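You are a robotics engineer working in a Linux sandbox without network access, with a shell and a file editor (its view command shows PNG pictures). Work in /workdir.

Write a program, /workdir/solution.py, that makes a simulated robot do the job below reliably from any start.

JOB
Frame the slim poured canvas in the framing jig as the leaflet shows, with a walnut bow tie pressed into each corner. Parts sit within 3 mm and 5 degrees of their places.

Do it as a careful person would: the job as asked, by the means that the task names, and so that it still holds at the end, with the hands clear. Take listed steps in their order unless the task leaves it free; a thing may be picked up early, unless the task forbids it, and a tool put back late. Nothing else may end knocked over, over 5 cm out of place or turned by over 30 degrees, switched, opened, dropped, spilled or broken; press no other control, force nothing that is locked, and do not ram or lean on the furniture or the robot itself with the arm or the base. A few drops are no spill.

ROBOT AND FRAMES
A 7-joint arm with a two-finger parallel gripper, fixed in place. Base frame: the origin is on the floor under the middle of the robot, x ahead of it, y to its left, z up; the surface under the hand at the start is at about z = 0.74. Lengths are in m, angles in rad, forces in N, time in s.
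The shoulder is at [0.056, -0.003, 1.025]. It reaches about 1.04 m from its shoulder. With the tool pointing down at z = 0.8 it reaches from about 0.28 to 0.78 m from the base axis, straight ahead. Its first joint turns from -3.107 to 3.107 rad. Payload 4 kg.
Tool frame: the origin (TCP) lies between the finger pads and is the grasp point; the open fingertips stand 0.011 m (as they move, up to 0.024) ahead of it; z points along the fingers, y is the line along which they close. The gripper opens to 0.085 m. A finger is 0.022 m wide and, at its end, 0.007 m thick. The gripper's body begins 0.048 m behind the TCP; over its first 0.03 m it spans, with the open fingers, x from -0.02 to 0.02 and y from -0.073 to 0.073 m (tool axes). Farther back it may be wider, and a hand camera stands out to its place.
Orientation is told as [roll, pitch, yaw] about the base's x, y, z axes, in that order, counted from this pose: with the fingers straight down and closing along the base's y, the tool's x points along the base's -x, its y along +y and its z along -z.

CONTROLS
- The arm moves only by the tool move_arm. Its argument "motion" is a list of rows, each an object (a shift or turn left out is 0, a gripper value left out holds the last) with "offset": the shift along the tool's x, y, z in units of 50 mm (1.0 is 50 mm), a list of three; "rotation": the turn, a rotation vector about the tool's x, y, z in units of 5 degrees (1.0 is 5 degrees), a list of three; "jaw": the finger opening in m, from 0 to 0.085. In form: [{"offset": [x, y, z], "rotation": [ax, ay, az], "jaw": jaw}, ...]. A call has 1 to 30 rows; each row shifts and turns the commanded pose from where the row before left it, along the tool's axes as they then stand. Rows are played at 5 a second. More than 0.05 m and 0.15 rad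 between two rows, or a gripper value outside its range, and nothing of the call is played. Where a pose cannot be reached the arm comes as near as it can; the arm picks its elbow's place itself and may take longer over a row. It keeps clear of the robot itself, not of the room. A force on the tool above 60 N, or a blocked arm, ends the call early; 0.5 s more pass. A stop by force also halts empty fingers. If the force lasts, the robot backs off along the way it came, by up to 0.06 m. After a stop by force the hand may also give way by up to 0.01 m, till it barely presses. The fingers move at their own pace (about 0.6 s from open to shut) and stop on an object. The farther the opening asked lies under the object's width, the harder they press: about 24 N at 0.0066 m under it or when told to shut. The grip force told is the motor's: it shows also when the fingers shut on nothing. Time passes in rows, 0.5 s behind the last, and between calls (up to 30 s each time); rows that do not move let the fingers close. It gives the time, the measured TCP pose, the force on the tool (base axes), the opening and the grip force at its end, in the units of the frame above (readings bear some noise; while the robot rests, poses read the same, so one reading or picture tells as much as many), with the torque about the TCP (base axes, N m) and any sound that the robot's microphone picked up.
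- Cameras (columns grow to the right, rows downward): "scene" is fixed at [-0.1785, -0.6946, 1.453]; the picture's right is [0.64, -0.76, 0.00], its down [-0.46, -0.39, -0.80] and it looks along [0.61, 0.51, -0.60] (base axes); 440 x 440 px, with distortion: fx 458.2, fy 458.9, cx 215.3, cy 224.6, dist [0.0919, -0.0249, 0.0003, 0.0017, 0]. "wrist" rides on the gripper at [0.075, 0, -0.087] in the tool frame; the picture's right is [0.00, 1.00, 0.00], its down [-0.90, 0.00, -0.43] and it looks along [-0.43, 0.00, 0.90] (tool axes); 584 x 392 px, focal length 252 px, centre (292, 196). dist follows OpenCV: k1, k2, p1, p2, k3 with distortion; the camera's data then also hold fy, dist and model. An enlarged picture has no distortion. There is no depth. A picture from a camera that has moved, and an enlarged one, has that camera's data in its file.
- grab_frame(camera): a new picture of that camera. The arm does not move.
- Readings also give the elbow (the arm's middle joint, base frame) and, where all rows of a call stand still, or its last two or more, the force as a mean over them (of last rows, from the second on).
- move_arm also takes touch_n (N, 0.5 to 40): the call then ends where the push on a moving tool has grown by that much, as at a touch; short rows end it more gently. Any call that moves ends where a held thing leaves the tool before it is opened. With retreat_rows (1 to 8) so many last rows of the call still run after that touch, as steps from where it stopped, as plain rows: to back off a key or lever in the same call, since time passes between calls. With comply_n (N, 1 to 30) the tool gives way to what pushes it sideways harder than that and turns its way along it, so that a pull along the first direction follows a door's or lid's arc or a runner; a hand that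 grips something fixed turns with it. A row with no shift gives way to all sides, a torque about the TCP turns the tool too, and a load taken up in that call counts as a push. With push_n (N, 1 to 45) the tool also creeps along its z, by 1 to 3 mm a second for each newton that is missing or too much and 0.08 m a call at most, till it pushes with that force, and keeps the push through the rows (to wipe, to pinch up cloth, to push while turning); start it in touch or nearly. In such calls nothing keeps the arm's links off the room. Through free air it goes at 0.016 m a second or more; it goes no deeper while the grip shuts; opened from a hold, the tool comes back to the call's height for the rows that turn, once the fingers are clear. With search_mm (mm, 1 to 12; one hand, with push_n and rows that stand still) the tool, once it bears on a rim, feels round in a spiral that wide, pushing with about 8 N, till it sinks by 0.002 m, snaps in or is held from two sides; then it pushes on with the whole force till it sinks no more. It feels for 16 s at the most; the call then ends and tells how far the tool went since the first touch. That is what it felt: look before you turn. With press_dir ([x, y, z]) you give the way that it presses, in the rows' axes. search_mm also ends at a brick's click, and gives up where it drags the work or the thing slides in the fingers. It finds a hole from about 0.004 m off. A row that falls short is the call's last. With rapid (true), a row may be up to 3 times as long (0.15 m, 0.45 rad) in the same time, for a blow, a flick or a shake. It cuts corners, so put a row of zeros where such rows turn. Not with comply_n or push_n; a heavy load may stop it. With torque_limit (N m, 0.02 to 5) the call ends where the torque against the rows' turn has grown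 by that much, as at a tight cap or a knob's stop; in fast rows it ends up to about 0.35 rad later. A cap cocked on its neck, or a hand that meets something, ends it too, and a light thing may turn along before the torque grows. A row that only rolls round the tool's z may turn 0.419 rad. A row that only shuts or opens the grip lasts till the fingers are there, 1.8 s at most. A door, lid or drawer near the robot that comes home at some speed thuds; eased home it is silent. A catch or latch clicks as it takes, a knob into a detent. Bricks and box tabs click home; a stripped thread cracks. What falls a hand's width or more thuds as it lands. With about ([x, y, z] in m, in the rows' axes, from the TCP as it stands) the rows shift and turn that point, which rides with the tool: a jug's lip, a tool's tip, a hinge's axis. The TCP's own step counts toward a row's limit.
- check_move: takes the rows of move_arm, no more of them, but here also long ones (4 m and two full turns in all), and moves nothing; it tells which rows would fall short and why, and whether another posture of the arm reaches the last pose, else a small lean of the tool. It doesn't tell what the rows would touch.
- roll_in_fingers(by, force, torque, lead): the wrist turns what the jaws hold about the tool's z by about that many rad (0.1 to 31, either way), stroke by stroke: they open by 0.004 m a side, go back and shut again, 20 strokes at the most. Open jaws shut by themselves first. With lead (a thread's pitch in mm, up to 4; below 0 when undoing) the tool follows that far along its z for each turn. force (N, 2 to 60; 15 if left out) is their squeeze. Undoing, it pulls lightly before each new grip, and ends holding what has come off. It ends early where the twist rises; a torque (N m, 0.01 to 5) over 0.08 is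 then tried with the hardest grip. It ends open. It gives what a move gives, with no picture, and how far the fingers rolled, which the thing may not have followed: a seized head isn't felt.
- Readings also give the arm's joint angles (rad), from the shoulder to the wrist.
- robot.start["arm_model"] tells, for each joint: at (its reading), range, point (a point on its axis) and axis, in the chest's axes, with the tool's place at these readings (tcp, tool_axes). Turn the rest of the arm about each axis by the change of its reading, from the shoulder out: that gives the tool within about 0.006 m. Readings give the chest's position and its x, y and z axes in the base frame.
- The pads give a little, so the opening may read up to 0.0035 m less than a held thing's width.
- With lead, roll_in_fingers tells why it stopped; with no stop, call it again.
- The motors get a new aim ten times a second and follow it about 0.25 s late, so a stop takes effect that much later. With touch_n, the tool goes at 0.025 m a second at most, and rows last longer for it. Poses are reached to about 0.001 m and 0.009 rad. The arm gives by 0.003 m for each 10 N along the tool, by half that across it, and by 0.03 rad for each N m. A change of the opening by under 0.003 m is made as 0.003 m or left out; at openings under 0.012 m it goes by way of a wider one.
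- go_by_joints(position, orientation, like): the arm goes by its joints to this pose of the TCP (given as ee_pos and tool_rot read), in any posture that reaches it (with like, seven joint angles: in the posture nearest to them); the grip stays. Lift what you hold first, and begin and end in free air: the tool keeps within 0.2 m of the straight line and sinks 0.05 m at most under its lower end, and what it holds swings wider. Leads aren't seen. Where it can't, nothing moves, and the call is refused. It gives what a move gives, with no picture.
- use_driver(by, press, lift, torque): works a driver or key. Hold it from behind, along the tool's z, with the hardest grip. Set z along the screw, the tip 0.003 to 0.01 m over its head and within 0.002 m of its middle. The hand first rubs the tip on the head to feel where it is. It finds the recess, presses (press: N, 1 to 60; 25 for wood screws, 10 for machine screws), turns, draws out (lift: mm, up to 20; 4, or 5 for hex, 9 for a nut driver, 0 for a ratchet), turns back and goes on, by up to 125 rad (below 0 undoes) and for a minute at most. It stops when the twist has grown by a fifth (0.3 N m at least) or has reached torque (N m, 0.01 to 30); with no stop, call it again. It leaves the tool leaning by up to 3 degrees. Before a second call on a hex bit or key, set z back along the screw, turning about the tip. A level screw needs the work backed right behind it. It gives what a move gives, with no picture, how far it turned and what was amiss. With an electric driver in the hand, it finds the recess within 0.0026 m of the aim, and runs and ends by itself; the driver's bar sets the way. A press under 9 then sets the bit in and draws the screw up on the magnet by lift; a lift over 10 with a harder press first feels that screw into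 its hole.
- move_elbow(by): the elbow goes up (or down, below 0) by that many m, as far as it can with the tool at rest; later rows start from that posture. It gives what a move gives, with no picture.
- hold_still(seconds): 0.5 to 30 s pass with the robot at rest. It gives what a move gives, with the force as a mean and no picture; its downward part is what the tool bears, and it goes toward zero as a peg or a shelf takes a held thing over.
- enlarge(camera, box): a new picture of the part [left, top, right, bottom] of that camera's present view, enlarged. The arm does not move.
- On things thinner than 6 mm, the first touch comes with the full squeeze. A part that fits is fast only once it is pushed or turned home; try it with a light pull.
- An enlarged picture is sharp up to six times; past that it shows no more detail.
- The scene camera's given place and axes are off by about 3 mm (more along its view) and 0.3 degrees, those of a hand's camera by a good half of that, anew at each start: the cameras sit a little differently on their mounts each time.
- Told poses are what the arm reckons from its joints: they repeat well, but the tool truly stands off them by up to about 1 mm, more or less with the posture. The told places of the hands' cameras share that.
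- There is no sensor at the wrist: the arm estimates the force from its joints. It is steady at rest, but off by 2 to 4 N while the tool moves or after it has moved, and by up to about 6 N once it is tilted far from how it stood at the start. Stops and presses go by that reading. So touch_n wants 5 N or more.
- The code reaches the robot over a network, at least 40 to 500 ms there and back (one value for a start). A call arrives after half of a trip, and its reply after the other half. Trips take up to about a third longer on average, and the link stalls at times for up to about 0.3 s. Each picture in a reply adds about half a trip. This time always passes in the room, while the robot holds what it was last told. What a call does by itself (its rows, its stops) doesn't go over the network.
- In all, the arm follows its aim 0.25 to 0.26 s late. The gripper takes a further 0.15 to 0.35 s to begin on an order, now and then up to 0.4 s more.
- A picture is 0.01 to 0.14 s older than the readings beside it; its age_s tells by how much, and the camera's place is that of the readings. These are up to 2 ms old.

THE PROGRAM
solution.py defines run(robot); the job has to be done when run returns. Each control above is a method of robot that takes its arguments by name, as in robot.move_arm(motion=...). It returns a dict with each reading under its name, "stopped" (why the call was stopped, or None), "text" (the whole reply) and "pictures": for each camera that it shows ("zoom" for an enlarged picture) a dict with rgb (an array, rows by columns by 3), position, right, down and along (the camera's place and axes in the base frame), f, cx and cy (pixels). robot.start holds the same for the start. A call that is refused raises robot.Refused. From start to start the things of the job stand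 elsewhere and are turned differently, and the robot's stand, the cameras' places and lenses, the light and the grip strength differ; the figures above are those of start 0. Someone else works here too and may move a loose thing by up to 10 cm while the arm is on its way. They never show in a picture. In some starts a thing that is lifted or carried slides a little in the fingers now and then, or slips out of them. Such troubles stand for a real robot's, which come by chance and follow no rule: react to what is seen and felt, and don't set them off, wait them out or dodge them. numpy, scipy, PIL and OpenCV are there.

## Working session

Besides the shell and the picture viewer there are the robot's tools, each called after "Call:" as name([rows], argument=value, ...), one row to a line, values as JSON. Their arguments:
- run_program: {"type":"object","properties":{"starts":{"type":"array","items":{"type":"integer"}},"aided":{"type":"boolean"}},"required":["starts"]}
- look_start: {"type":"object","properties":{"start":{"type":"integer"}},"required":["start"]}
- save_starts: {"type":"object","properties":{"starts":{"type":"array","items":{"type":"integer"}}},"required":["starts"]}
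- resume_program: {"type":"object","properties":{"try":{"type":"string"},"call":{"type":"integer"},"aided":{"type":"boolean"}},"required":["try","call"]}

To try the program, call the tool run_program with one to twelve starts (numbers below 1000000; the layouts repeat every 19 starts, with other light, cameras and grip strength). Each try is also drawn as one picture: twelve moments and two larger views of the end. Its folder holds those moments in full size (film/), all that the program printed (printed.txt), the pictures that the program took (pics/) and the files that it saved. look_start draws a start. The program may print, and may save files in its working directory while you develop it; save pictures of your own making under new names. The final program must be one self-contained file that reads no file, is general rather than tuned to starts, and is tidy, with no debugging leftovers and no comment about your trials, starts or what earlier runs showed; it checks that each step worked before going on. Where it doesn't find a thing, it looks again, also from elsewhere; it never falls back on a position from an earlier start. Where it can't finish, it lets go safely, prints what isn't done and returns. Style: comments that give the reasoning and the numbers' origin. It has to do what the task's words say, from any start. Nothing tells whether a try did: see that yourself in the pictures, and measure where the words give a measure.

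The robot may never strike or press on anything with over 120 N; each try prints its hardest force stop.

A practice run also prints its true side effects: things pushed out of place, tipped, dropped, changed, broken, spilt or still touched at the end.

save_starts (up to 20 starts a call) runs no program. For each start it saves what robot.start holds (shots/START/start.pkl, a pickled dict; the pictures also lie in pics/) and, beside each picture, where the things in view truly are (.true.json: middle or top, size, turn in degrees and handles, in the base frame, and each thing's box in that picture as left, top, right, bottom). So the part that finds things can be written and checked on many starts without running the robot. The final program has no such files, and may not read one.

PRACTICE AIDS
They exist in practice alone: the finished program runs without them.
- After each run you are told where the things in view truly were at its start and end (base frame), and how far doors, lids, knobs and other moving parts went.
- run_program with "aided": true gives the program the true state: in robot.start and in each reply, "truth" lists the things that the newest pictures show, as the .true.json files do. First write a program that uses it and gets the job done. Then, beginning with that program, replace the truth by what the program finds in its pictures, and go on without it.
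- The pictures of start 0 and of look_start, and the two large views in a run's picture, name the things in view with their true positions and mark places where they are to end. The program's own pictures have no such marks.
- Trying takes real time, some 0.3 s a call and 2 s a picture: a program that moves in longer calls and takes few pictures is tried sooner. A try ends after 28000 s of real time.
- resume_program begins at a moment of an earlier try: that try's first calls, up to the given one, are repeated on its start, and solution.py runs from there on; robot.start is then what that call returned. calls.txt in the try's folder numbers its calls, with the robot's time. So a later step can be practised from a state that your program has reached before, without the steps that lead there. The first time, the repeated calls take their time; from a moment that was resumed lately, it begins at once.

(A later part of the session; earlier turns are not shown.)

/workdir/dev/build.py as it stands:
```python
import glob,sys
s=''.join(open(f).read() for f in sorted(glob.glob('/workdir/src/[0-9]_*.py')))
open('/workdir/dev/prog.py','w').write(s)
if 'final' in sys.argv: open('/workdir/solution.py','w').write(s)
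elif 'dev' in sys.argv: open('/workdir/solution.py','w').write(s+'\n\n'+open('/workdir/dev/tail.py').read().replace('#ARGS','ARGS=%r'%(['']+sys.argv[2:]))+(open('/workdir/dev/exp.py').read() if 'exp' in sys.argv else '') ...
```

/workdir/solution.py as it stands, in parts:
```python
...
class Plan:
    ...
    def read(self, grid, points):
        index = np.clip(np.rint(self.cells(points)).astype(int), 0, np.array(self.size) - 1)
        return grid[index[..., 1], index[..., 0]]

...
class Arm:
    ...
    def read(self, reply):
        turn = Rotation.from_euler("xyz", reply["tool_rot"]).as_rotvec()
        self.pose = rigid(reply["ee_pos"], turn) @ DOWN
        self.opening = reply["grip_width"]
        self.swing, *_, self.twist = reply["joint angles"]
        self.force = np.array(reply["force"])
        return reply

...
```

```bash
cd /workdir && sed -n 1,330p src/5_job.py
```

```text
# ---------------------------------------------------------------------------------------
# The job
# ---------------------------------------------------------------------------------------

# The parts' places in the jig's frame, in the leaflet's order. A tie's x points into the short bar.
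PLACES = {
    LONG: [level(0, -CORNER_Y * MM), level(0, CORNER_Y * MM, yaw=np.pi)],
    SHORT: [level(CORNER_X * MM, yaw=np.pi / 2), level(-CORNER_X * MM, yaw=-np.pi / 2)],
    TIE: [level(i * CORNER_X * MM, j * CORNER_Y * MM, (BAR_HEIGHT - POCKET_DEPTH) * MM,
                np.arctan2(-j, i)) for i in (1, -1) for j in (-1, 1)],
    CANVAS: [level(z=LEDGE_HEIGHT * MM)]}
RIM = POCKET_DEPTH * MM
CAUGHT = RIM - 3.5 * MM     # a tie whose foot is lower than this is well past the pocket's mouth


def note(*a):
    pass


def d6(a, b):
    return difference(a, b) * np.repeat([1e3, 57.3], 3)


def bars_at(corner):
    """The places of the short and the long bar that meet at a tie's place."""
    return (SHORT, corner // 2), (LONG, corner % 2)


def lies_in(part, goal):
    """The job allows 3 mm and 5 degrees; the rest is left for the error of the measurement."""
    if part.kind == TIE:
        x, y, z = difference(goal, part.pose)[:3]
        return np.hypot(x, y) < 3 * MM and z < CAUGHT
    off = difference(goal, part.pose)
    return norm(off[:3]) < 2.2 * MM and norm(off[3:]) < 2.5 * DEG


def pocket_surround(goal):
    return place(goal, raised(rectangle(0.014, 0.008), RIM))


def pocket_halves(goal, picture, others=()):
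    """Where the two bars' halves of a pocket meet the mitre, first that on the goal's x side."""
    halves = [locate(Thing(POCKET, goal @ level(yaw=yaw)), picture, spread(1.2, 1.2), others)
              for yaw in (0, np.pi)]
    note(" halves", *[x for h in halves for x in (h.support, d6(goal, h.pose)[:2])])
    if min(half.support for half in halves) < 0.5:
        return None
    return np.array([half.pose[:3, 3] for half in halves])


@dataclass
class Move:
    hold: Hold
    goal: np.ndarray    # where the part is to go
    number: int = None  # of its place in the jig; None if it goes to a spot on the table


class Job:
    def __init__(self, robot):
        self.robot, self.arm = robot, Arm(robot)
        mount = inv(self.arm.pose) @ told_pose(robot.start["pictures"]["wrist"])
        self.camera = Camera(mount, np.eye(4), None)
        self.jig = self.leaflet = None
        self.loose, self.clutter = [], np.zeros((0, 3))
        self.fitted = {}        # (kind, number of the place): the part in it
        self.held = None        # a Thing whose pose is in the tool frame
        self.on_table = []      # points where things have been seen to lie
        self.ghosts = []        # parts that were not there on a closer look, or need such a look
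        self.examined = None    # the part that was last seen from several sides
        self.sweeps = 0
        self.misses = 0         # how often in a row a part was not quite where the hand went
        self.sure = False       # whether the loose parts are known
        self.checked = True     # whether the fitted parts are known to be in place

    def things(self, but=None):
        everything = [self.jig, self.leaflet, *self.fitted.values(), *self.loose]
        return [thing for thing in everything if thing is not None and thing is not but]

    def room(self, but=None):
        return Room(self.things(but), self.clutter)

    def goal(self, kind, number):
        return self.jig.pose @ PLACES[kind][number]

    def open_places(self, kind):
        return [i for i in range(KIT[kind]) if (kind, i) not in self.fitted]

    def missing(self, kind):
        return len(self.open_places(kind)) - sum(part.kind == kind for part in self.loose)

    def on_top(self):
        """Loose parts that lie on something. On the table no middle is higher than 10 mm."""
        return [part for part in self.loose if part.middle[2] > TABLE_Z + 13 * MM]

    def ghosts_at(self, part):
        return sum(ghost.kind == part.kind and norm(ghost.middle[:2] - part.middle[:2]) < 15 * MM
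                   for ghost in self.ghosts)

    # ----- Looking -----

    def look(self, points=None):
        """A picture; with points, the part of it that shows them, enlarged up to six times."""
        if points is None:
            shot = self.robot.grab_frame(camera="wrist")["pictures"]["wrist"]
            return Picture(shot, self.camera, self.arm.opening)
        whole = self.robot.start["pictures"]["wrist"]
        size = np.array(whole["rgb"].shape[1::-1])
        seen = place(inv(self.arm.pose @ self.camera.mount @ self.camera.error), points)
        pixels = np.clip(whole["f"] * seen[:, :2] / seen[:, 2:] + size / 2, 0, size)
        box = np.ceil(size * np.clip(((np.ptp(pixels, axis=0) + 16) / size).max(), 1 / 6, 1))
        corner = np.clip(np.round((pixels.min(0) + pixels.max(0) - box) / 2), 0, size - box)
        reply = self.robot.enlarge(camera="wrist", box=[int(n) for n in (*corner, *corner + box)])
        return Picture(reply["pictures"]["zoom"], self.camera, self.arm.opening)

    def sweep(self):
        """Pictures from an arc over the whole reach, the camera looking along the arc. Each
        sweep takes another radius than the last, to see what that one could not."""
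        arm = self.arm
        radius = (0.5, 0.56, 0.44)[self.sweeps % 3]
        self.sweeps += 1
        side = 1 if arm.twist > 0 else -1
        # The camera looks back under the hand, so the arc is set off against that way.
        azimuths = (np.arange(-60, 61, 15) + 12 * side) * DEG
        here, across = to_polar(arm.aim), np.pi + side * np.pi / 2
        self.travel(from_polar(min(here[0], radius), here[1], SURVEY_Z, here[1] + across), OPEN)
        arm.square_shoulder()
        pictures = []
        for azimuth in azimuths[::-1] if here[1] > 0 else azimuths:
            arm.go(from_polar(radius, azimuth, SURVEY_Z, azimuth + across))
            if not pictures:
                arm.read(self.robot.move_elbow(by=0.3))
            pictures.append(self.look())
        return pictures

    def look_round(self, thing):
        """Close pictures of the thing and what is round it, with the hand turned three ways."""
        middle, room, pictures = thing.middle, self.room(), []
        outward = level(*middle, np.arctan2(middle[1] - SHOULDER[1], middle[0] - SHOULDER[0]))
        surround = place(outward, raised(rectangle(0.04, 0.04), 0)) if thing.kind == TIE else None
        for twist in np.array([90, 0, -90]) * DEG * (1 if self.arm.twist > 0 else -1):
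            for distance, lean in itertools.product((0.15, 0.22, 0.3), (0, 15, -15, 30, 45)):
                # The middle of the picture lies 5 cm to the side of the tool's axis.
                tool = (outward @ rigid(turn=(0, -lean * DEG, 0)) @ level(yaw=np.pi + twist)
                        @ DOWN @ level(0.05, 0, -distance))
                if (reachable(tool) and room.hand_gap(tool, OPEN) >= room.AMPLE
                        and (poses := self.way_to(tool, OPEN))):
                    self.arm.follow(poses, OPEN)
                    pictures.append(self.look(surround))
                    break
        return pictures

    def examine(self, rough):
        """Find out whether a part lies about here, and how."""
        self.examined = identify(rough, self.look_round(rough), self.things())
        note("examine", rough.kind, rough.middle * 1e3, *((self.examined.middle * 1e3, self.examined.pose[2, :3], yaw_of(self.examined.pose) / DEG) if self.examined else ["nothing"]))
        if self.examined:
            self.loose.append(self.examined)
        else:
            self.ghosts.append(rough)
        return self.examined

    def search(self, kind, pictures, plan):
        """Examine the likeliest places for a part that is missing."""
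        guesses = [(score - 0.15 * self.ghosts_at(guess), guess)
                   for score, guess in guess_places(kind, pictures, self.things(), plan)
                   if score > 0.25 and not guess.overlaps(self.things())]
        for _ in range(3):
            if guesses and self.missing(kind):
                note("guess", max(score for score, _ in guesses))
                best = max(guesses, key=lambda guess: guess[0])[1]
                self.examine(best)
                guesses = [(score, guess) for score, guess in guesses
                           if norm(guess.middle[:2] - best.middle[:2]) > 25 * MM]

    def survey(self, kind):
        """Find everything afresh, and search on if a part of this kind is not on the table."""
        pictures = self.sweep()
        self.loose = []
        if self.camera.grey is None:
            # Most of what lies ahead of the fingers is bare table.
            self.camera.grey = np.median(
                [picture.rgb[:220:4, 150:430:4] for picture in pictures], axis=(0, 1, 2))
        self.leaflet = self.leaflet or find_leaflet(pictures)
        if self.jig is None:
            self.jig = find_jig(pictures)
            if self.jig is None:
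                raise Surprise("the jig was not found")
            # As the hand turns, the camera's mounting error turns with it, but the jig does not.
            self.jig.pose = fit_edges(self.jig, self.look_round(self.jig), spread(5, 5, yaw=2),
                                      reach=8, camera_doubt=spread(3, 3, 3, 0.3, 0.3, 0.3)).pose
            note("calib", difference(np.eye(4), self.camera.error) * 1e3, self.jig.pose[:2, 3] * 1e3, yaw_of(self.jig.pose) / DEG)
        wanted = {each: self.missing(each) for each in KIT}
        self.loose = [part for part in find_parts(pictures, wanted, self.things())
                      if not self.ghosts_at(part)]
        self.clutter = find_clutter(pictures, self.things())
        self.on_table += [point[:2] for thing in self.things() for point in thing.corners]
        note("survey", len(self.clutter), *[f"{p.kind[0]}{p.middle[:2].round(3)}" for p in self.loose])
        if self.missing(kind):
            # What slips from the fingers mostly lands on the jig or near it.
            middle = self.jig.middle[:2]
            self.search(kind, self.look_round(self.jig), Plan(middle - 0.22, middle + 0.22, 1.5 * MM))
            if self.missing(kind):
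                self.search(kind, pictures, Plan(*WORKSPACE, 2 * MM))
            self.clutter = find_clutter(pictures, self.things())
        self.sure, self.checked = True, not self.fitted

    def in_jig(self, part, pictures):
        """The part as it lies in the jig, or None. The jig is measured in the same pictures."""
        others = [thing for thing in self.things(but=part) if thing is not self.jig]
        jig = fit_edges(self.jig, pictures, spread(1.5, 1.5, yaw=0.3), others + [part], reach=4)
        error = jig.pose @ inv(self.jig.pose)
        fit = fit_edges(Thing(part.kind, error @ part.pose), pictures, spread(2, 2, 0.3, 0.5, 1, 1),
                        self.things(but=part), reach=8)
        note("in jig", part.kind, jig.support, fit.support, fit.seen, d6(part.pose, inv(error) @ fit.pose))
        return Thing(part.kind, inv(error) @ fit.pose) if fit.support > 0.45 else None

    def check_frame(self):
        """Look whether the fitted parts are in place. Bars that hold a tie must be."""
        pictures = self.look_round(self.jig)
        tied = {bar for kind, number in self.fitted if kind == TIE for bar in bars_at(number)}
        for key, part in list(self.fitted.items()):
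            if key in tied or (part.kind == TIE and shows_tie(pictures, part.pose)):
                continue
            seen = None if part.kind == TIE else self.in_jig(part, pictures)
            if seen is None:
                del self.fitted[key]
                raise Surprise(f"a {part.kind} is no longer in its place")
            if not lies_in(seen, self.goal(*key)):
                del self.fitted[key]
                self.loose.append(seen)
        self.checked = True

    # ----- Planning -----

    def fitting_moves(self, part, room):
        """The ways to take the part straight to one of its open places, with their costs."""
        for hold, number in itertools.product(holds(part, room), self.open_places(part.kind)):
            for turn in (0, np.pi) if part.kind == TIE else (0,):
                goal = self.goal(part.kind, number) @ level(yaw=turn)
                tool = goal @ hold.grip.tool
                if usable(tool) and room.hand_gap(lifted(tool, 20 * MM), hold.opening) > 3 * MM:
                    yield hold.cost + abs(wrist_twist(tool)) / 10, Move(hold, goal, number)

    def handy(self, part, room):
        """Whether one easy move takes the part to its place, or a quarter turn nearer to upright."""
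        if part.tipped:
            return any(hold.cost < 4 for hold in holds(part, room, lambda g: g.leaves < part.tipped))
        return any(cost < 1.2 for cost, _ in self.fitting_moves(part, room))

    def free_spots(self, held, width, start, room):
        """Poses on the table, the nearest first, in which a part that is held at start can be
        set down to lie handy. A table is convex, so all between things is table."""
        table = ConvexHull(self.on_table).equations
        here = to_polar(start)
        spots = sorted(
            itertools.product(np.arange(0.34, 0.69, 0.035), here[1] + np.arange(-8, 9) * 0.07,
                              np.arange(-12, 12) * 15 * DEG),
            key=lambda s: abs(np.hypot(s[0] - here[0], (s[1] - here[1]) * s[0]) - 0.05) + abs(s[2]) / 25)
        for release in releases(held, width):
            yaw = here[3] - to_polar(release.pose @ inv(held.pose))[3]
            for radius, azimuth, turn in spots:
                x, y = SHOULDER[:2] + radius * np.array([np.cos(azimuth), np.sin(azimuth)])
                spot = level(x, y, 0, yaw + turn) @ release.pose
                tool = spot @ inv(held.pose)
                if ((table @ (x, y, 1)).max() < 0 and usable(tool)
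                        and room.gap(held.shape, spot, over_table=-1) >= room.AMPLE
                        and room.hand_gap(tool, width + 12 * MM) > 5 * MM
                        and self.handy(rested(Thing(held.kind, spot), [self.jig]), room)):
                    yield spot

    def free_spot(self, held, width, start, room):
        for spot in itertools.islice(self.free_spots(held, width, start, room), 10):
            if find_way(start, lifted(spot @ inv(held.pose), HOVER), held, room, width):
                return spot
        return None

    def plan(self, kind):
        """The next move toward fitting a part of this kind. What lies on top goes first."""
        parts = self.on_top() or [part for part in self.loose if part.kind == kind]
        if not parts:
            raise Surprise(f"a {kind} was not found")
        moves = [move for part in parts if part.kind == kind
                 for move in self.fitting_moves(part, self.room(but=part))]
        if moves:
            return min(moves, key=lambda move: move[0])[1]
        # A part that lies too far, too near or awkwardly is first set down where it is easy to
        # take, and as nearly upright as can be. Failing that, one that is in its way is moved.
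        neighbours = [other for other in self.loose if other not in parts
                      and Room(parts).gap(other.shape, other.pose, over_table=-1) < 20 * MM]
        for group in (parts, neighbours):
            for skew, part in itertools.product(np.array([0, 8, 15, 22, 30, 45]) * DEG, group):
                room = self.room(but=part)
                ways = holds(part, room, lambda grip: grip.leaves < 3, {skew, -skew})
                for hold in sorted(ways, key=lambda hold: hold.cost + 5 * hold.grip.leaves)[:4]:
                    spot = self.free_spot(hold.grip.held, hold.grip.width,
                                          lifted(hold.tool, HOVER), room)
                    if spot is not None:
                        return Move(hold, spot)
        self.ghosts += parts
        raise Surprise(f"the hand can't get at a {parts[0].kind}")

    # ----- Handling -----

    def way_to(self, goal, jaw=None):
        arm = self.arm
        return find_way(arm.aim, goal, self.held, self.room(), arm.opening,
                        arm.opening if jaw is None else jaw, twist=arm.twist)

    def travel(self, goal, jaw=None):
        poses = self.way_to(goal, jaw)
        if poses is None:
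            raise Surprise("there is no free way for the hand")
        self.arm.follow(poses, jaw)

    def carrying(self, pose):
        """The tool's pose when the held part is at this one."""
        return pose @ inv(self.held.pose)

    def held_off(self, pose):
        """Where the held part is, in the axes of this pose."""
        return difference(pose, self.arm.pose @ self.held.pose)

    def refit(self, part):
        """Measure the part in an enlarged picture. Tells how far off it was; inf if not seen."""
        picture, doubt = self.look(part.corners), spread(3, 3, yaw=8 if part.kind == TIE else 2)
        fits = [locate(each, picture, doubt, self.things(but=part)) for each in part.ways_up()]
        # A tie fits better by about 0.3 the right way up.
```

```bash
cd /workdir && sed -n 330,620p src/5_job.py
```

```text
        # A tie fits better by about 0.3 the right way up.
        fit = fits[-1] if fits[-1].support > fits[0].support + 0.1 else fits[0]
        note("look", part.kind, *[f.support for f in fits], fit.seen, d6(part.pose, fit.pose)[[0, 1, 5]])
        moved = part.misfit(fit.pose)
        # Right fits have a support of 0.7 and more, a tie in the wrong stance about 0.4. Less
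        # will do if it only confirms what has just been seen from several sides.
        if fit.support < (0.35 if part is self.examined and moved < 3 * MM else 0.6):
            return np.inf
        part.pose = fit.pose
        return moved

    def grasp(self, hold):
        """Shut the fingers on the part. It may be moved at any time, so it is measured from
        above and again between the fingers. Tells how far off it was, if too far for this hold."""
        arm, part = self.arm, hold.part
        self.travel(lifted(hold.tool, HOVER), OPEN)
        moved = self.refit(part)
        if moved > 4 * MM or not usable(hold.tool):
            return moved
        arm.go(lifted(hold.tool, HOVER - 10 * MM), jaw=hold.opening)
        arm.feel(lifted(hold.tool, 25 * MM), hold.tool)
        if arm.pose[2, 3] > hold.tool[2, 3] + 2 * MM:
            raise Surprise("the fingers met something")
        moved = self.refit(part)
        if moved > 3 * MM:
            arm.go(lifted(arm.aim, HOVER))
            return moved
        arm.set_jaw(SHUT)
        if hold.skew and arm.opening > hold.grip.width / 2:
            # The tips swing forward as they shut, so after turning the part they sit high on it.
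            arm.set_jaw(min(arm.opening + 6 * MM, hold.opening))
            arm.set_jaw(SHUT)
        note("grip", arm.opening * 1e3, d6(hold.tool, arm.pose))
        if not hold.grip.width - 3.5 * MM < arm.opening < hold.across() + 1.5 * MM:
            raise Surprise(f"the fingers missed a {part.kind}")
        # The pads centre and square the part; along them it stays where it lay.
        off = difference(arm.pose, hold.tool) * (1, 0, 1, 0, 1, 0)
        self.held = Thing(part.kind, rigid(off[:3], off[3:]) @ hold.grip.held.pose)
        arm.load = hold.grip.width
        return None

    def measure_held(self, picture):
        """Fit the part in the fingers, where it may have slid. One picture hardly tells the
        height of a thing as small as a tie; if that has slid down, the first touch will."""
        held = Thing(self.held.kind, picture.tool @ self.held.pose)
        doubt = spread(3, 0.7, 0.5, 0.3, 4, 0.7) if held.kind == TIE else spread(6, 0.5, 2.5, 0.3, 4, 0.5)
        fit = locate(held, picture, doubt, axes=picture.tool)
        note("held", fit.support, fit.seen, d6(held.pose, fit.pose))
        if fit.support < 0.45:
            raise Surprise(f"a {held.kind} has shifted in the fingers")
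        self.held.pose = inv(picture.tool) @ fit.pose
        return Thing(held.kind, fit.pose)

    def let_go(self):
        self.arm.load, self.held = 0.0, None
        self.arm.set_jaw(min(self.arm.opening + 12 * MM, OPEN))

    def set_down(self, spot):
        arm, kind = self.arm, self.held.kind
        self.travel(self.carrying(lifted(spot, HOVER)))
        # A part that hangs askew touches early; a firmer touch brings it level.
        for newtons in (6, 10):
            arm.feel(self.carrying(lifted(spot, -4 * MM)), newtons=newtons)
            note("down", self.held_off(spot)[:3] * 1e3)
            if norm(self.held_off(spot)[:3]) < 5 * MM:
                break
        self.let_go()
        arm.go(lifted(arm.aim, HOVER))
        self.loose.append(rested(Thing(kind, spot), self.things()))

    def lay(self, goal):
        """Lay a bar or the canvas into the jig, and see how it has come to lie."""
        arm, kind = self.arm, self.held.kind
        for attempt in range(4):
            self.travel(self.carrying(lifted(goal, 38 * MM)))
            picture = self.look()
            held = self.measure_held(picture)
            # The jig is measured in the same picture, which cancels the arm's and camera's errors.
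            jig = fit_edges(self.jig, [picture], spread(1.5, 1.5, yaw=0.3),
                            self.things(but=self.jig) + [held], reach=4)
            target = jig.pose @ inv(self.jig.pose) @ goal
            way = [(0, 24), (0, 11), (0, -7)]
            if kind == SHORT:
                # It comes down outside the long bars' mitres and moves in above the stops.
                way = [(-4, 24), (-4, 12.5), (0, 11.5), (0, -7)]
            way = [self.carrying(target @ level(y=y * MM, z=z * MM)) for y, z in way]
            arm.settle(way[0])
            # It takes about 10 N to slide the hand down the slope of a stop.
            arm.feel(*way[1:], newtons=(7 if kind == CANVAS else 12) + 2 * attempt)
            note("laid", d6(target, arm.pose @ self.held.pose), arm.force)
            height = self.held_off(target)[2]
            # With a deep grip on the canvas the fingertips land on the frame before it is down.
            tips = arm.pose[2, 3] - tip_ahead(arm.opening) - self.jig.pose[2, 3]
            if height < (2 + attempt) * MM or (kind == CANVAS and tips < (BAR_HEIGHT + 1) * MM):
                break
            arm.go(lifted(arm.aim, 30 * MM - height))
        else:
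            raise Surprise(f"a {kind} does not go into its place")
        # The touch may have pushed the hand aside by 2 mm.
        arm.settle(self.carrying(lifted(target, height + 0.6 * MM)))
        note("settled", d6(target, arm.pose @ self.held.pose), arm.force)
        self.let_go()
        arm.go(lifted(arm.aim, 30 * MM), lifted(arm.aim, HOVER))
        arm.set_jaw(OPEN)
        part = self.in_jig(Thing(kind, goal), [self.look()])
        if part is None:
            raise Surprise(f"a {kind} does not lie in its place")
        self.loose.append(part)

    def over_pocket(self, goal, height):
        """The hand's pose with its shut fingertips so high over the top of a seated tie."""
        top = level(*goal[:3, 3], yaw_of(goal)) @ level(z=TIE_HEIGHT * MM + tip_ahead(SHUT))
        tools = [top @ level(yaw=quarter * np.pi / 2) @ DOWN for quarter in range(4)]
        return lifted(min(tools, key=lambda tool: (
            not usable(tool), norm(difference(self.arm.aim, tool)[3:]))), height)

    def true_up(self):
        """The jig leaves each bar free to slide along itself by a few mm. Shift bars until the
        halves of all empty pockets are in line to 1.1 mm; the tie's chamfer does the rest."""
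        arm, shifted = self.arm, []
        for _ in range(4):
            wishes, steps = {}, {}
            for corner in self.open_places(TIE):
                goal = self.goal(TIE, corner)
                self.travel(self.over_pocket(goal, 30 * MM), OPEN)
                halves = pocket_halves(goal, self.look(pocket_surround(goal)))
                if halves is not None:
                    steps[corner] = abs((halves[1] - halves[0]) @ goal[:3, 1])
                    for key, wish in zip(bars_at(corner), halves[::-1] - halves):
                        wishes.setdefault(key, []).append(wish)
            if all(step < 1.1 * MM for step in steps.values()):
                return
            worst = max(steps, key=steps.get)
            # Of that corner's bars, take the one that is free at both ends; or take them in turn.
            key = max(bars_at(worst), key=lambda key: len(wishes[key]) - 0.6 * shifted.count(key))
            shifted.append(key)
            note("shift", key, np.mean(wishes[key], axis=0) * 1e3)
            bar = self.fitted[key]
            ways = holds(bar, self.room(but=bar))
            if ways and self.grasp(ways[0]) is None:
                arm.feel(level(*np.mean(wishes[key], axis=0)[:2]) @ arm.aim, newtons=12)
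                self.let_go()
                arm.go(lifted(arm.aim, HOVER))
            bar.pose = self.goal(*key)

    def insert(self, goal):
        """Set a tie into its pocket as deep as the fingers allow. Tells where the pocket is."""
        arm = self.arm
        # The chamfer catches 1 mm. The picture is least sure along the camera's view, so a tie
        # that lands on the rim is tried again to either side that way (mm away from the camera).
        for shifts in ((0.2, 0.9, -0.5), (0.2, 1.6, -1.2), (0.5, -0.2, 2.2), (0.2, -1.8, 1.2)):
            self.travel(self.carrying(lifted(goal, RIM + 22 * MM)))
            picture = self.look(np.vstack([place(arm.pose, self.held.corners), pocket_surround(goal)]))
            halves = pocket_halves(goal, picture, [self.measure_held(picture)])
            if halves is None:
                raise Surprise("a pocket can't be seen")
            target = level(*halves.mean(0), yaw_of(goal))
            ahead = -np.r_[arm.aim[:2, 0], 0]
            for shift in shifts:
                arm.settle(self.carrying(level(*ahead * shift * MM) @ lifted(target, RIM + 2 * MM)))
                arm.feel(lifted(arm.aim, -4 * MM), lifted(arm.aim, -8.5 * MM), newtons=10)
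                height = self.held_off(target)[2]
                note("  peck", shift, self.held_off(target)[:2] * 1e3 * np.sign(ahead @ target[:3, 1]), (height - RIM) * 1e3, arm.force)
                if height < CAUGHT:
                    self.let_go()
                    arm.go(lifted(arm.aim, 15 * MM))
                    return target
                arm.go(lifted(arm.aim, 9 * MM))
                if height > RIM + 0.8 * MM:
                    # It hangs lower than was thought, so it was seen farther along the line of sight.
                    sight = self.held.pose[:3, 3] - self.camera.mount[:3, 3]
                    self.held.pose = rigid(sight / sight[2] * (height - RIM)) @ self.held.pose
                    break
        raise Surprise("a bow tie does not go into its pocket")

    def press(self, pocket):
        """Press a tie home with the shut fingers, harder if it stays high, and see that it is in."""
        arm = self.arm
        top = self.over_pocket(pocket, 0)
        self.travel(lifted(top, 14 * MM), SHUT)
        for newtons in (25, 40):
            # The arm gives by 0.3 mm for each newton.
            arm.feel(lifted(top, -newtons / 2 * MM), newtons=newtons)
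            proud = arm.pose[2, 3] - top[2, 3]
            note("  press", newtons, proud * 1e3, arm.force)
            if proud < 1.2 * MM:
                break
        arm.go(lifted(top, 15 * MM), lifted(top, 30 * MM))
        arm.set_jaw(OPEN)
        picture = self.look(pocket_surround(pocket))
        if proud > 2.5 * MM or not shows_tie([picture], pocket):
            raise Surprise("a bow tie is not home in its pocket")

    def make(self, move):
        part = move.hold.part
        note("MOVE", part.kind, move.number, part.middle * 1e3, "->", move.goal[:2, 3] * 1e3, "skew", move.hold.skew / DEG, "lean", np.arccos(min(1, -move.hold.tool[2, 2])) / DEG, "cost", move.hold.cost)
        if part.kind == TIE and move.number is not None and not self.on_top():
            self.true_up()
        moved = self.grasp(move.hold)
        self.misses = 0 if moved is None else self.misses + 1
        if moved is None:
            self.loose.remove(part)
            self.arm.go(lifted(self.arm.aim, HOVER))
            if move.number is None:
                self.set_down(move.goal)
            elif part.kind == TIE:
                self.press(self.insert(move.goal))
                self.fitted[TIE, move.number] = Thing(TIE, move.goal)
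            else:
                self.lay(move.goal)
        elif moved == np.inf or self.misses > 2:
            self.loose.remove(part)
            if not self.examine(part):
                raise Surprise(f"a {part.kind} is not where it was")

    def clear_hand(self):
        """Set down what is still held, and rise clear of everything."""
        arm = self.arm

        def rise():
            height = np.clip(TABLE_Z + 0.085 - arm.aim[2, 3], 0, HOVER)
            arm.play([lifted(arm.aim, share * height) for share in (0.5, 1, 1)])

        if arm.load:
            rise()
            spot = self.free_spot(self.held, arm.load, arm.aim, self.room())
            if spot is not None:
                return self.set_down(spot)
            arm.feel(lifted(arm.aim, TABLE_Z - place(arm.aim, self.held.corners)[:, 2].min()))
        if arm.jaw != OPEN:
            self.let_go()
        rise()

    def step(self):
        """Do the next thing. False if nothing is left to do."""
        kind = next((kind for kind in PLACES if self.open_places(kind)), None)
        if not self.sure:
            self.clear_hand()
            self.survey(kind or CANVAS)
            return True
        for part, number in itertools.product(self.loose, self.open_places(kind) if kind else ()):
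            if part.kind == kind and lies_in(part, self.goal(kind, number)):
                if kind == TIE:
                    self.press(self.goal(kind, number))
                self.loose.remove(part)
                self.fitted[kind, number] = Thing(kind, self.goal(kind, number))
                if kind == CANVAS:
                    self.checked = False
                return True
        if not self.checked and not self.on_top():
            self.check_frame()
        elif kind:
            self.make(self.plan(kind))
        else:
            return False
        return True

    def run(self):
        # The job takes some 20 steps if nothing goes wrong.
        troubles = []
        for _ in range(150):
            try:
                if len(troubles) > 24 or not self.step():
                    break
            except (Surprise, self.robot.Refused) as trouble:
                note("SURPRISE", trouble)
                troubles.append(str(trouble))
                self.sure = False
        for _ in range(3):
            try:
                self.clear_hand()
                here = to_polar(self.arm.aim)
                self.travel(from_polar(0.45, here[1], 1.0, here[3]), OPEN)
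                break
            except (Surprise, self.robot.Refused) as trouble:
                troubles.append(str(trouble))
        left = [f"{len(self.open_places(kind))} x {kind}" for kind in KIT if self.open_places(kind)]
        print(f"Not fitted: {', '.join(left)}." if left else "The canvas is framed.")
        if troubles:
            print("On the way:", "; ".join(dict.fromkeys(troubles)))


def run(robot):
    Job(robot).run()
```

```bash
cd /workdir && python dev/build.py dev && python -c "import ast;ast.parse(open('solution.py').read())" && ls runs | tail -15
```

```text
025_start28
025_start29
025_start30
030_start121
030_start128
030_start134
030_start151
030_start160
030_start174
030_start175
030_start178
030_start19
030_start22
030_start26
030_start41
```

Call:
run_program(starts=[128,134,200,201,202,203,204,205,206,207,208,209])

```text
start 128: the program ran to its end; ended at 454 s after 291 calls; force stops 0; side effects: none; picture: runs/031_start128/film.png
truly, at the start (base frame, m): long frame bar middle [0.335, 0.382, 0.749], turned -105.0 degrees; short frame bar middle [0.379, 0.183, 0.749], turned -66.0 degrees; long frame bar middle [0.564, 0.402, 0.749], turned -68.0 degrees; short frame bar middle [0.459, -0.331, 0.749], turned -91.0 degrees; walnut bow tie middle [0.703, -0.274, 0.747], turned -74.0 degrees; walnut bow tie middle [0.348, -0.25, 0.747], turned -134.0 degrees; walnut bow tie middle [0.665, -0.254, 0.747], turned -175.0 degrees; walnut bow tie middle [0.405, -0.201, 0.747], turned -94.0 degrees; slim poured canvas middle [0.779, 0.394, 0.75], turned -119.0 degrees; frame leaflet middle [0.808, 0.065, 0.873], turned -96.0 degrees
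truly, at the end (base frame, m): long frame bar middle [0.505, 0.07, 0.761], turned -90.0 degrees; short frame bar middle [0.545, -0.024, 0.761], turned 0.0 degrees; long frame bar middle [0.586, 0.069, 0.761], turned 90.0 degrees; short frame bar middle [0.546, 0.163, 0.761], turned 180.0 degrees; walnut bow tie middle [0.591, 0.168, 0.765], turned 136.0 degrees; walnut bow tie middle [0.5, 0.169, 0.765], turned -135.0 degrees; walnut bow tie middle [0.591, -0.03, 0.765], turned 45.0 degrees; walnut bow tie middle [0.499, -0.03, 0.765], turned 135.0 degrees; slim poured canvas middle [0.546, 0.069, 0.768], turned -91.0 degrees; frame leaflet middle [0.808, 0.065, 0.873], turned -96.0 degrees
The canvas is framed.
On the way: a part has slipped from the fingers
calls 291 cpu 28 surprises 1

start 134: the program ran to its end; ended at 572 s after 390 calls; force stops 0; side effects: none; picture: runs/031_start134/film.png
truly, at the start (base frame, m): long frame bar middle [0.389, 0.461, 0.749], turned -96.0 degrees; short frame bar middle [0.362, 0.051, 0.749], turned -8.0 degrees; long frame bar middle [0.516, 0.491, 0.749], turned -84.0 degrees; short frame bar middle [0.539, -0.081, 0.749], turned 90.0 degrees; walnut bow tie middle [0.762, -0.2, 0.747], turned 113.0 degrees; walnut bow tie middle [0.69, -0.017, 0.747], turned -171.0 degrees; walnut bow tie middle [0.585, -0.185, 0.747], turned -50.0 degrees; walnut bow tie middle [0.321, -0.109, 0.747], turned -13.0 degrees; slim poured canvas middle [0.632, 0.452, 0.75], turned 60.0 degrees
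truly, at the end (base frame, m): long frame bar middle [0.586, 0.169, 0.761], turned 90.0 degrees; short frame bar middle [0.546, 0.076, 0.761], turned 0.0 degrees; long frame bar middle [0.505, 0.17, 0.761], turned -90.0 degrees; short frame bar middle [0.546, 0.263, 0.761], turned 180.0 degrees; walnut bow tie middle [0.592, 0.071, 0.765], turned 45.0 degrees; walnut bow tie middle [0.592, 0.269, 0.765], turned 132.0 degrees; walnut bow tie middle [0.5, 0.27, 0.765], turned 45.0 degrees; walnut bow tie middle [0.499, 0.071, 0.765], turned -45.0 degrees; slim poured canvas middle [0.545, 0.168, 0.768], turned -90.0 degrees; frame leaflet middle [0.844, 0.083, 0.873], turned -91.0 degrees
The canvas is framed.
On the way: a part has slipped from the fingers
calls 390 cpu 42 surprises 1

start 200: the program ran to its end; ended at 537 s after 303 calls; force stops 0; side effects: none; picture: runs/031_start200/film.png
truly, at the start (base frame, m): long frame bar middle [0.371, 0.034, 0.749], turned -68.0 degrees; short frame bar middle [0.48, -0.046, 0.749], turned 89.0 degrees; long frame bar middle [0.538, 0.253, 0.749], turned -73.0 degrees; short frame bar middle [0.351, -0.22, 0.749], turned 169.0 degrees; walnut bow tie middle [0.563, -0.327, 0.747], turned -98.0 degrees; walnut bow tie middle [0.711, -0.404, 0.747], turned 97.0 degrees; walnut bow tie middle [0.546, -0.376, 0.747], turned 169.0 degrees; walnut bow tie middle [0.407, -0.592, 0.747], turned 16.0 degrees; slim poured canvas middle [0.789, 0.235, 0.75], turned -5.0 degrees; frame leaflet middle [0.816, -0.081, 0.873], turned -92.0 degrees
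truly, at the end (base frame, m): long frame bar middle [0.635, -0.13, 0.761], turned 90.0 degrees; short frame bar middle [0.596, -0.224, 0.761], turned 0.0 degrees; long frame bar middle [0.555, -0.13, 0.761], turned -90.0 degrees; short frame bar middle [0.596, -0.037, 0.761], turned 180.0 degrees; walnut bow tie middle [0.642, -0.031, 0.765], turned -45.0 degrees; walnut bow tie middle [0.55, -0.229, 0.765], turned 135.0 degrees; walnut bow tie middle [0.549, -0.031, 0.765], turned 42.0 degrees; walnut bow tie middle [0.641, -0.23, 0.765], turned 45.0 degrees; slim poured canvas middle [0.596, -0.131, 0.768], turned -90.0 degrees; frame leaflet middle [0.816, -0.081, 0.873], turned -92.0 degrees
The canvas is framed.
On the way: a bow tie is not where it was
calls 303 cpu 28 surprises 1

start 201: the program ran to its end; ended at 939 s after 562 calls; force stops 0; side effects: none; picture: runs/031_start201/film.png
truly, at the start (base frame, m): long frame bar middle [0.491, 0.166, 0.749], turned -95.0 degrees; short frame bar middle [0.675, -0.257, 0.749], turned 175.0 degrees; long frame bar middle [0.66, 0.221, 0.749], turned -101.0 degrees; short frame bar middle [0.726, -0.506, 0.749], turned -95.0 degrees; walnut bow tie middle [0.539, -0.266, 0.747], turned 20.0 degrees; walnut bow tie middle [0.356, -0.461, 0.747], turned -81.0 degrees; walnut bow tie middle [0.585, -0.483, 0.747], turned 34.0 degrees; walnut bow tie middle [0.508, -0.405, 0.747], turned -22.0 degrees; slim poured canvas middle [0.814, 0.247, 0.75], turned 27.0 degrees
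truly, at the end (base frame, m): long frame bar middle [0.555, -0.08, 0.761], turned -90.0 degrees; short frame bar middle [0.595, 0.013, 0.761], turned 180.0 degrees; long frame bar middle [0.635, -0.081, 0.761], turned 90.0 degrees; short frame bar middle [0.595, -0.174, 0.761], turned 0.0 degrees; walnut bow tie middle [0.641, 0.019, 0.765], turned 135.0 degrees; walnut bow tie middle [0.549, 0.019, 0.765], turned -135.0 degrees; walnut bow tie middle [0.549, -0.179, 0.765], turned 135.0 degrees; walnut bow tie middle [0.641, -0.18, 0.765], turned -135.0 degrees; slim poured canvas middle [0.594, -0.08, 0.768], turned -90.0 degrees; frame leaflet middle [0.883, -0.101, 0.873], turned -84.0 degrees
The canvas is framed.
On the way: the fingers met something; a bow tie does not go into its pocket
calls 562 cpu 40 surprises 2

start 202: the program ran to its end; ended at 325 s after 235 calls; force stops 0; side effects: none; picture: runs/031_start202/film.png
truly, at the start (base frame, m): long frame bar middle [0.402, 0.262, 0.749], turned 128.0 degrees; short frame bar middle [0.46, -0.325, 0.749], turned -107.0 degrees; long frame bar middle [0.547, 0.228, 0.749], turned -96.0 degrees; short frame bar middle [0.273, -0.239, 0.749], turned 99.0 degrees; walnut bow tie middle [0.643, -0.296, 0.747], turned -179.0 degrees; walnut bow tie middle [0.68, -0.149, 0.747], turned -36.0 degrees; walnut bow tie middle [0.688, -0.194, 0.747], turned -127.0 degrees; walnut bow tie middle [0.546, -0.296, 0.747], turned -102.0 degrees; slim poured canvas middle [0.736, 0.32, 0.75], turned -3.0 degrees
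truly, at the end (base frame, m): long frame bar middle [0.585, -0.08, 0.761], turned 90.0 degrees; short frame bar middle [0.545, -0.174, 0.761], turned 0.0 degrees; long frame bar middle [0.505, -0.081, 0.761], turned -90.0 degrees; short frame bar middle [0.545, 0.013, 0.761], turned 180.0 degrees; walnut bow tie middle [0.591, 0.019, 0.765], turned 135.0 degrees; walnut bow tie middle [0.498, -0.18, 0.765], turned -45.0 degrees; walnut bow tie middle [0.499, 0.019, 0.765], turned -135.0 degrees; walnut bow tie middle [0.59, -0.18, 0.765], turned -135.0 degrees; slim poured canvas middle [0.544, -0.08, 0.768], turned -90.0 degrees; frame leaflet middle [0.829, -0.012, 0.873], turned -86.0 degrees
The canvas is framed.
calls 235 cpu 21 surprises 0

start 203: the program ran to its end; ended at 409 s after 291 calls; force stops 0; side effects: none; picture: runs/031_start203/film.png
truly, at the start (base frame, m): long frame bar middle [0.372, 0.071, 0.749], turned 171.0 degrees; short frame bar middle [0.424, -0.337, 0.749], turned -15.0 degrees; long frame bar middle [0.353, -0.118, 0.749], turned -91.0 degrees; short frame bar middle [0.704, -0.539, 0.749], turned -140.0 degrees; walnut bow tie middle [0.561, -0.346, 0.747], turned -4.0 degrees; walnut bow tie middle [0.391, -0.475, 0.747], turned -114.0 degrees; walnut bow tie middle [0.53, -0.395, 0.747], turned 112.0 degrees; walnut bow tie middle [0.508, -0.653, 0.747], turned -128.0 degrees; slim poured canvas middle [0.583, 0.236, 0.75], turned -99.0 degrees
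truly, at the end (base frame, m): long frame bar middle [0.585, -0.179, 0.761], turned 90.0 degrees; short frame bar middle [0.545, -0.087, 0.761], turned 180.0 degrees; long frame bar middle [0.505, -0.18, 0.761], turned -90.0 degrees; short frame bar middle [0.545, -0.273, 0.761], turned 0.0 degrees; walnut bow tie middle [0.591, -0.08, 0.765], turned -45.0 degrees; walnut bow tie middle [0.591, -0.278, 0.765], turned 45.0 degrees; walnut bow tie middle [0.499, -0.081, 0.765], turned 43.0 degrees; walnut bow tie middle [0.499, -0.279, 0.765], turned -45.0 degrees; slim poured canvas middle [0.545, -0.179, 0.768], turned -90.0 degrees; frame leaflet middle [0.78, -0.147, 0.873], turned -84.0 degrees
The canvas is framed.
calls 291 cpu 25 surprises 0

start 204: the program ran to its end; ended at 524 s after 352 calls; force stops 0; side effects: none; picture: runs/031_start204/film.png
truly, at the start (base frame, m): long frame bar middle [0.335, 0.382, 0.749], turned -105.0 degrees; short frame bar middle [0.379, 0.183, 0.749], turned -66.0 degrees; long frame bar middle [0.564, 0.402, 0.749], turned -68.0 degrees; short frame bar middle [0.459, -0.331, 0.749], turned -91.0 degrees; walnut bow tie middle [0.703, -0.274, 0.747], turned -74.0 degrees; walnut bow tie middle [0.348, -0.25, 0.747], turned -134.0 degrees; walnut bow tie middle [0.665, -0.254, 0.747], turned -175.0 degrees; walnut bow tie middle [0.405, -0.201, 0.747], turned -94.0 degrees; slim poured canvas middle [0.779, 0.394, 0.75], turned -119.0 degrees
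truly, at the end (base frame, m): long frame bar middle [0.505, 0.069, 0.761], turned -90.0 degrees; short frame bar middle [0.545, 0.163, 0.761], turned 180.0 degrees; long frame bar middle [0.585, 0.07, 0.761], turned 90.0 degrees; short frame bar middle [0.545, -0.024, 0.761], turned 0.0 degrees; walnut bow tie middle [0.591, 0.168, 0.765], turned -45.0 degrees; walnut bow tie middle [0.591, -0.03, 0.765], turned -135.0 degrees; walnut bow tie middle [0.499, 0.168, 0.765], turned -135.0 degrees; walnut bow tie middle [0.499, -0.03, 0.765], turned -44.0 degrees; slim poured canvas middle [0.544, 0.069, 0.768], turned -90.0 degrees; frame leaflet middle [0.808, 0.065, 0.873], turned -96.0 degrees
The canvas is framed.
On the way: a part has slipped from the fingers
calls 352 cpu 45 surprises 1

start 205: the program ran to its end; ended at 809 s after 457 calls; force stops 0; side effects: none; picture: runs/031_start205/film.png
truly, at the start (base frame, m): long frame bar middle [0.584, 0.265, 0.749], turned -91.0 degrees; short frame bar middle [0.427, -0.409, 0.749], turned -86.0 degrees; long frame bar middle [0.493, 0.055, 0.749], turned -104.0 degrees; short frame bar middle [0.737, -0.412, 0.749], turned -93.0 degrees; walnut bow tie middle [0.669, -0.266, 0.747], turned -30.0 degrees; walnut bow tie middle [0.442, -0.181, 0.747], turned 6.0 degrees; walnut bow tie middle [0.649, -0.217, 0.747], turned -167.0 degrees; walnut bow tie middle [0.574, -0.252, 0.747], turned 108.0 degrees; slim poured canvas middle [0.713, 0.218, 0.75], turned 32.0 degrees
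truly, at the end (base frame, m): long frame bar middle [0.685, -0.03, 0.761], turned 90.0 degrees; short frame bar middle [0.645, 0.063, 0.761], turned -180.0 degrees; long frame bar middle [0.605, -0.031, 0.761], turned -90.0 degrees; short frame bar middle [0.645, -0.124, 0.761], turned 0.0 degrees; walnut bow tie middle [0.599, -0.13, 0.765], turned 135.0 degrees; walnut bow tie middle [0.599, 0.069, 0.765], turned 46.0 degrees; walnut bow tie middle [0.691, 0.069, 0.765], turned 135.0 degrees; walnut bow tie middle [0.691, -0.129, 0.765], turned -136.0 degrees; slim poured canvas middle [0.644, -0.03, 0.768], turned -90.0 degrees; frame leaflet middle [0.926, -0.014, 0.873], turned -86.0 degrees
The canvas is framed.
On the way: a part has slipped from the fingers
calls 457 cpu 51 surprises 3

start 206: the program ran to its end; ended at 613 s after 415 calls; force stops 0; side effects: none; picture: runs/031_start206/film.png
truly, at the start (base frame, m): long frame bar middle [0.456, 0.203, 0.749], turned -111.0 degrees; short frame bar middle [0.664, -0.538, 0.749], turned -65.0 degrees; long frame bar middle [0.628, 0.149, 0.749], turned -88.0 degrees; short frame bar middle [0.336, -0.13, 0.749], turned 44.0 degrees; walnut bow tie middle [0.478, -0.486, 0.747], turned 5.0 degrees; walnut bow tie middle [0.436, -0.289, 0.747], turned -165.0 degrees; walnut bow tie middle [0.582, -0.335, 0.747], turned -70.0 degrees; walnut bow tie middle [0.4, -0.389, 0.747], turned -70.0 degrees; slim poured canvas middle [0.76, 0.236, 0.75], turned 116.0 degrees; frame leaflet middle [0.78, -0.14, 0.873], turned -91.0 degrees
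truly, at the end (base frame, m): long frame bar middle [0.585, -0.13, 0.761], turned 90.0 degrees; short frame bar middle [0.545, -0.223, 0.761], turned 0.0 degrees; long frame bar middle [0.505, -0.13, 0.761], turned -90.0 degrees; short frame bar middle [0.545, -0.037, 0.761], turned 180.0 degrees; walnut bow tie middle [0.591, -0.031, 0.765], turned -45.0 degrees; walnut bow tie middle [0.499, -0.229, 0.765], turned -45.0 degrees; walnut bow tie middle [0.498, -0.031, 0.765], turned -135.0 degrees; walnut bow tie middle [0.591, -0.229, 0.765], turned 45.0 degrees; slim poured canvas middle [0.545, -0.13, 0.768], turned -90.0 degrees; frame leaflet middle [0.78, -0.14, 0.873], turned -91.0 degrees
The canvas is framed.
On the way: a part has slipped from the fingers
calls 415 cpu 41 surprises 3

start 207: the program ran to its end; ended at 512 s after 273 calls; force stops 0; side effects: none; picture: runs/031_start207/film.png
truly, at the start (base frame, m): long frame bar middle [0.441, 0.44, 0.749], turned -112.0 degrees; short frame bar middle [0.458, 0.008, 0.749], turned -38.0 degrees; long frame bar middle [0.554, 0.464, 0.749], turned 87.0 degrees; short frame bar middle [0.726, -0.068, 0.749], turned -90.0 degrees; walnut bow tie middle [0.634, -0.119, 0.747], turned 0.0 degrees; walnut bow tie middle [0.694, -0.159, 0.747], turned -103.0 degrees; walnut bow tie middle [0.49, -0.075, 0.747], turned -147.0 degrees; walnut bow tie middle [0.659, -0.2, 0.747], turned -21.0 degrees; slim poured canvas middle [0.702, 0.4, 0.75], turned -46.0 degrees
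truly, at the end (base frame, m): long frame bar middle [0.635, 0.119, 0.761], turned 90.0 degrees; short frame bar middle [0.595, 0.213, 0.761], turned 180.0 degrees; long frame bar middle [0.555, 0.12, 0.761], turned -90.0 degrees; short frame bar middle [0.595, 0.026, 0.761], turned 0.0 degrees; walnut bow tie middle [0.641, 0.218, 0.765], turned -44.0 degrees; walnut bow tie middle [0.641, 0.02, 0.765], turned -135.0 degrees; walnut bow tie middle [0.548, 0.218, 0.765], turned -135.0 degrees; walnut bow tie middle [0.549, 0.021, 0.765], turned -45.0 degrees; slim poured canvas middle [0.596, 0.12, 0.768], turned -90.0 degrees; frame leaflet middle [0.894, 0.031, 0.873], turned -92.0 degrees
The canvas is framed.
calls 273 cpu 25 surprises 0

start 208: the program ran to its end; ended at 476 s after 312 calls; force stops 0; side effects: none; picture: runs/031_start208/film.png
truly, at the start (base frame, m): long frame bar middle [0.449, 0.337, 0.749], turned 8.0 degrees; short frame bar middle [0.401, -0.148, 0.749], turned -74.0 degrees; long frame bar middle [0.729, 0.367, 0.749], turned 68.0 degrees; short frame bar middle [0.613, -0.302, 0.749], turned 26.0 degrees; walnut bow tie middle [0.456, 0.049, 0.747], turned 81.0 degrees; walnut bow tie middle [0.769, -0.233, 0.747], turned 93.0 degrees; walnut bow tie middle [0.468, -0.444, 0.747], turned 130.0 degrees; walnut bow tie middle [0.709, -0.139, 0.747], turned 16.0 degrees; slim poured canvas middle [0.707, 0.138, 0.75], turned -62.0 degrees; frame leaflet middle [0.9, -0.005, 0.873], turned -89.0 degrees
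truly, at the end (base frame, m): long frame bar middle [0.555, -0.03, 0.761], turned -90.0 degrees; short frame bar middle [0.595, -0.123, 0.761], turned 0.0 degrees; long frame bar middle [0.635, -0.029, 0.761], turned 90.0 degrees; short frame bar middle [0.595, 0.063, 0.761], turned 180.0 degrees; walnut bow tie middle [0.641, -0.129, 0.765], turned 45.0 degrees; walnut bow tie middle [0.549, -0.129, 0.765], turned 134.0 degrees; walnut bow tie middle [0.641, 0.07, 0.765], turned 136.0 degrees; walnut bow tie middle [0.548, 0.069, 0.765], turned -134.0 degrees; slim poured canvas middle [0.594, -0.03, 0.768], turned -90.0 degrees; frame leaflet middle [0.9, -0.005, 0.873], turned -89.0 degrees
The canvas is framed.
calls 312 cpu 27 surprises 0

start 209: the program ran to its end; ended at 461 s after 239 calls; force stops 0; side effects: none; picture: runs/031_start209/film.png
truly, at the start (base frame, m): long frame bar middle [0.417, 0.209, 0.749], turned -39.0 degrees; short frame bar middle [0.346, -0.338, 0.749], turned -150.0 degrees; long frame bar middle [0.564, 0.214, 0.749], turned -89.0 degrees; short frame bar middle [0.35, -0.171, 0.749], turned 121.0 degrees; walnut bow tie middle [0.359, -0.551, 0.747], turned 46.0 degrees; walnut bow tie middle [0.483, -0.378, 0.747], turned -106.0 degrees; walnut bow tie middle [0.434, -0.508, 0.747], turned 2.0 degrees; walnut bow tie middle [0.524, -0.459, 0.747], turned 69.0 degrees; slim poured canvas middle [0.662, 0.223, 0.75], turned -111.0 degrees; comb tine middle [0.566, -0.626, 0.773], turned -90.0 degrees
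truly, at the end (base frame, m): long frame bar middle [0.585, -0.13, 0.761], turned 90.0 degrees; short frame bar middle [0.545, -0.037, 0.761], turned 180.0 degrees; long frame bar middle [0.505, -0.13, 0.761], turned -90.0 degrees; short frame bar middle [0.546, -0.223, 0.761], turned 0.0 degrees; walnut bow tie middle [0.592, -0.229, 0.765], turned 45.0 degrees; walnut bow tie middle [0.5, -0.229, 0.765], turned 135.0 degrees; walnut bow tie middle [0.592, -0.031, 0.765], turned -45.0 degrees; walnut bow tie middle [0.499, -0.031, 0.765], turned 43.0 degrees; slim poured canvas middle [0.546, -0.131, 0.768], turned -90.0 degrees; frame leaflet middle [0.798, -0.251, 0.873], turned -91.0 degrees
The canvas is framed.
calls 239 cpu 21 surprises 0
```

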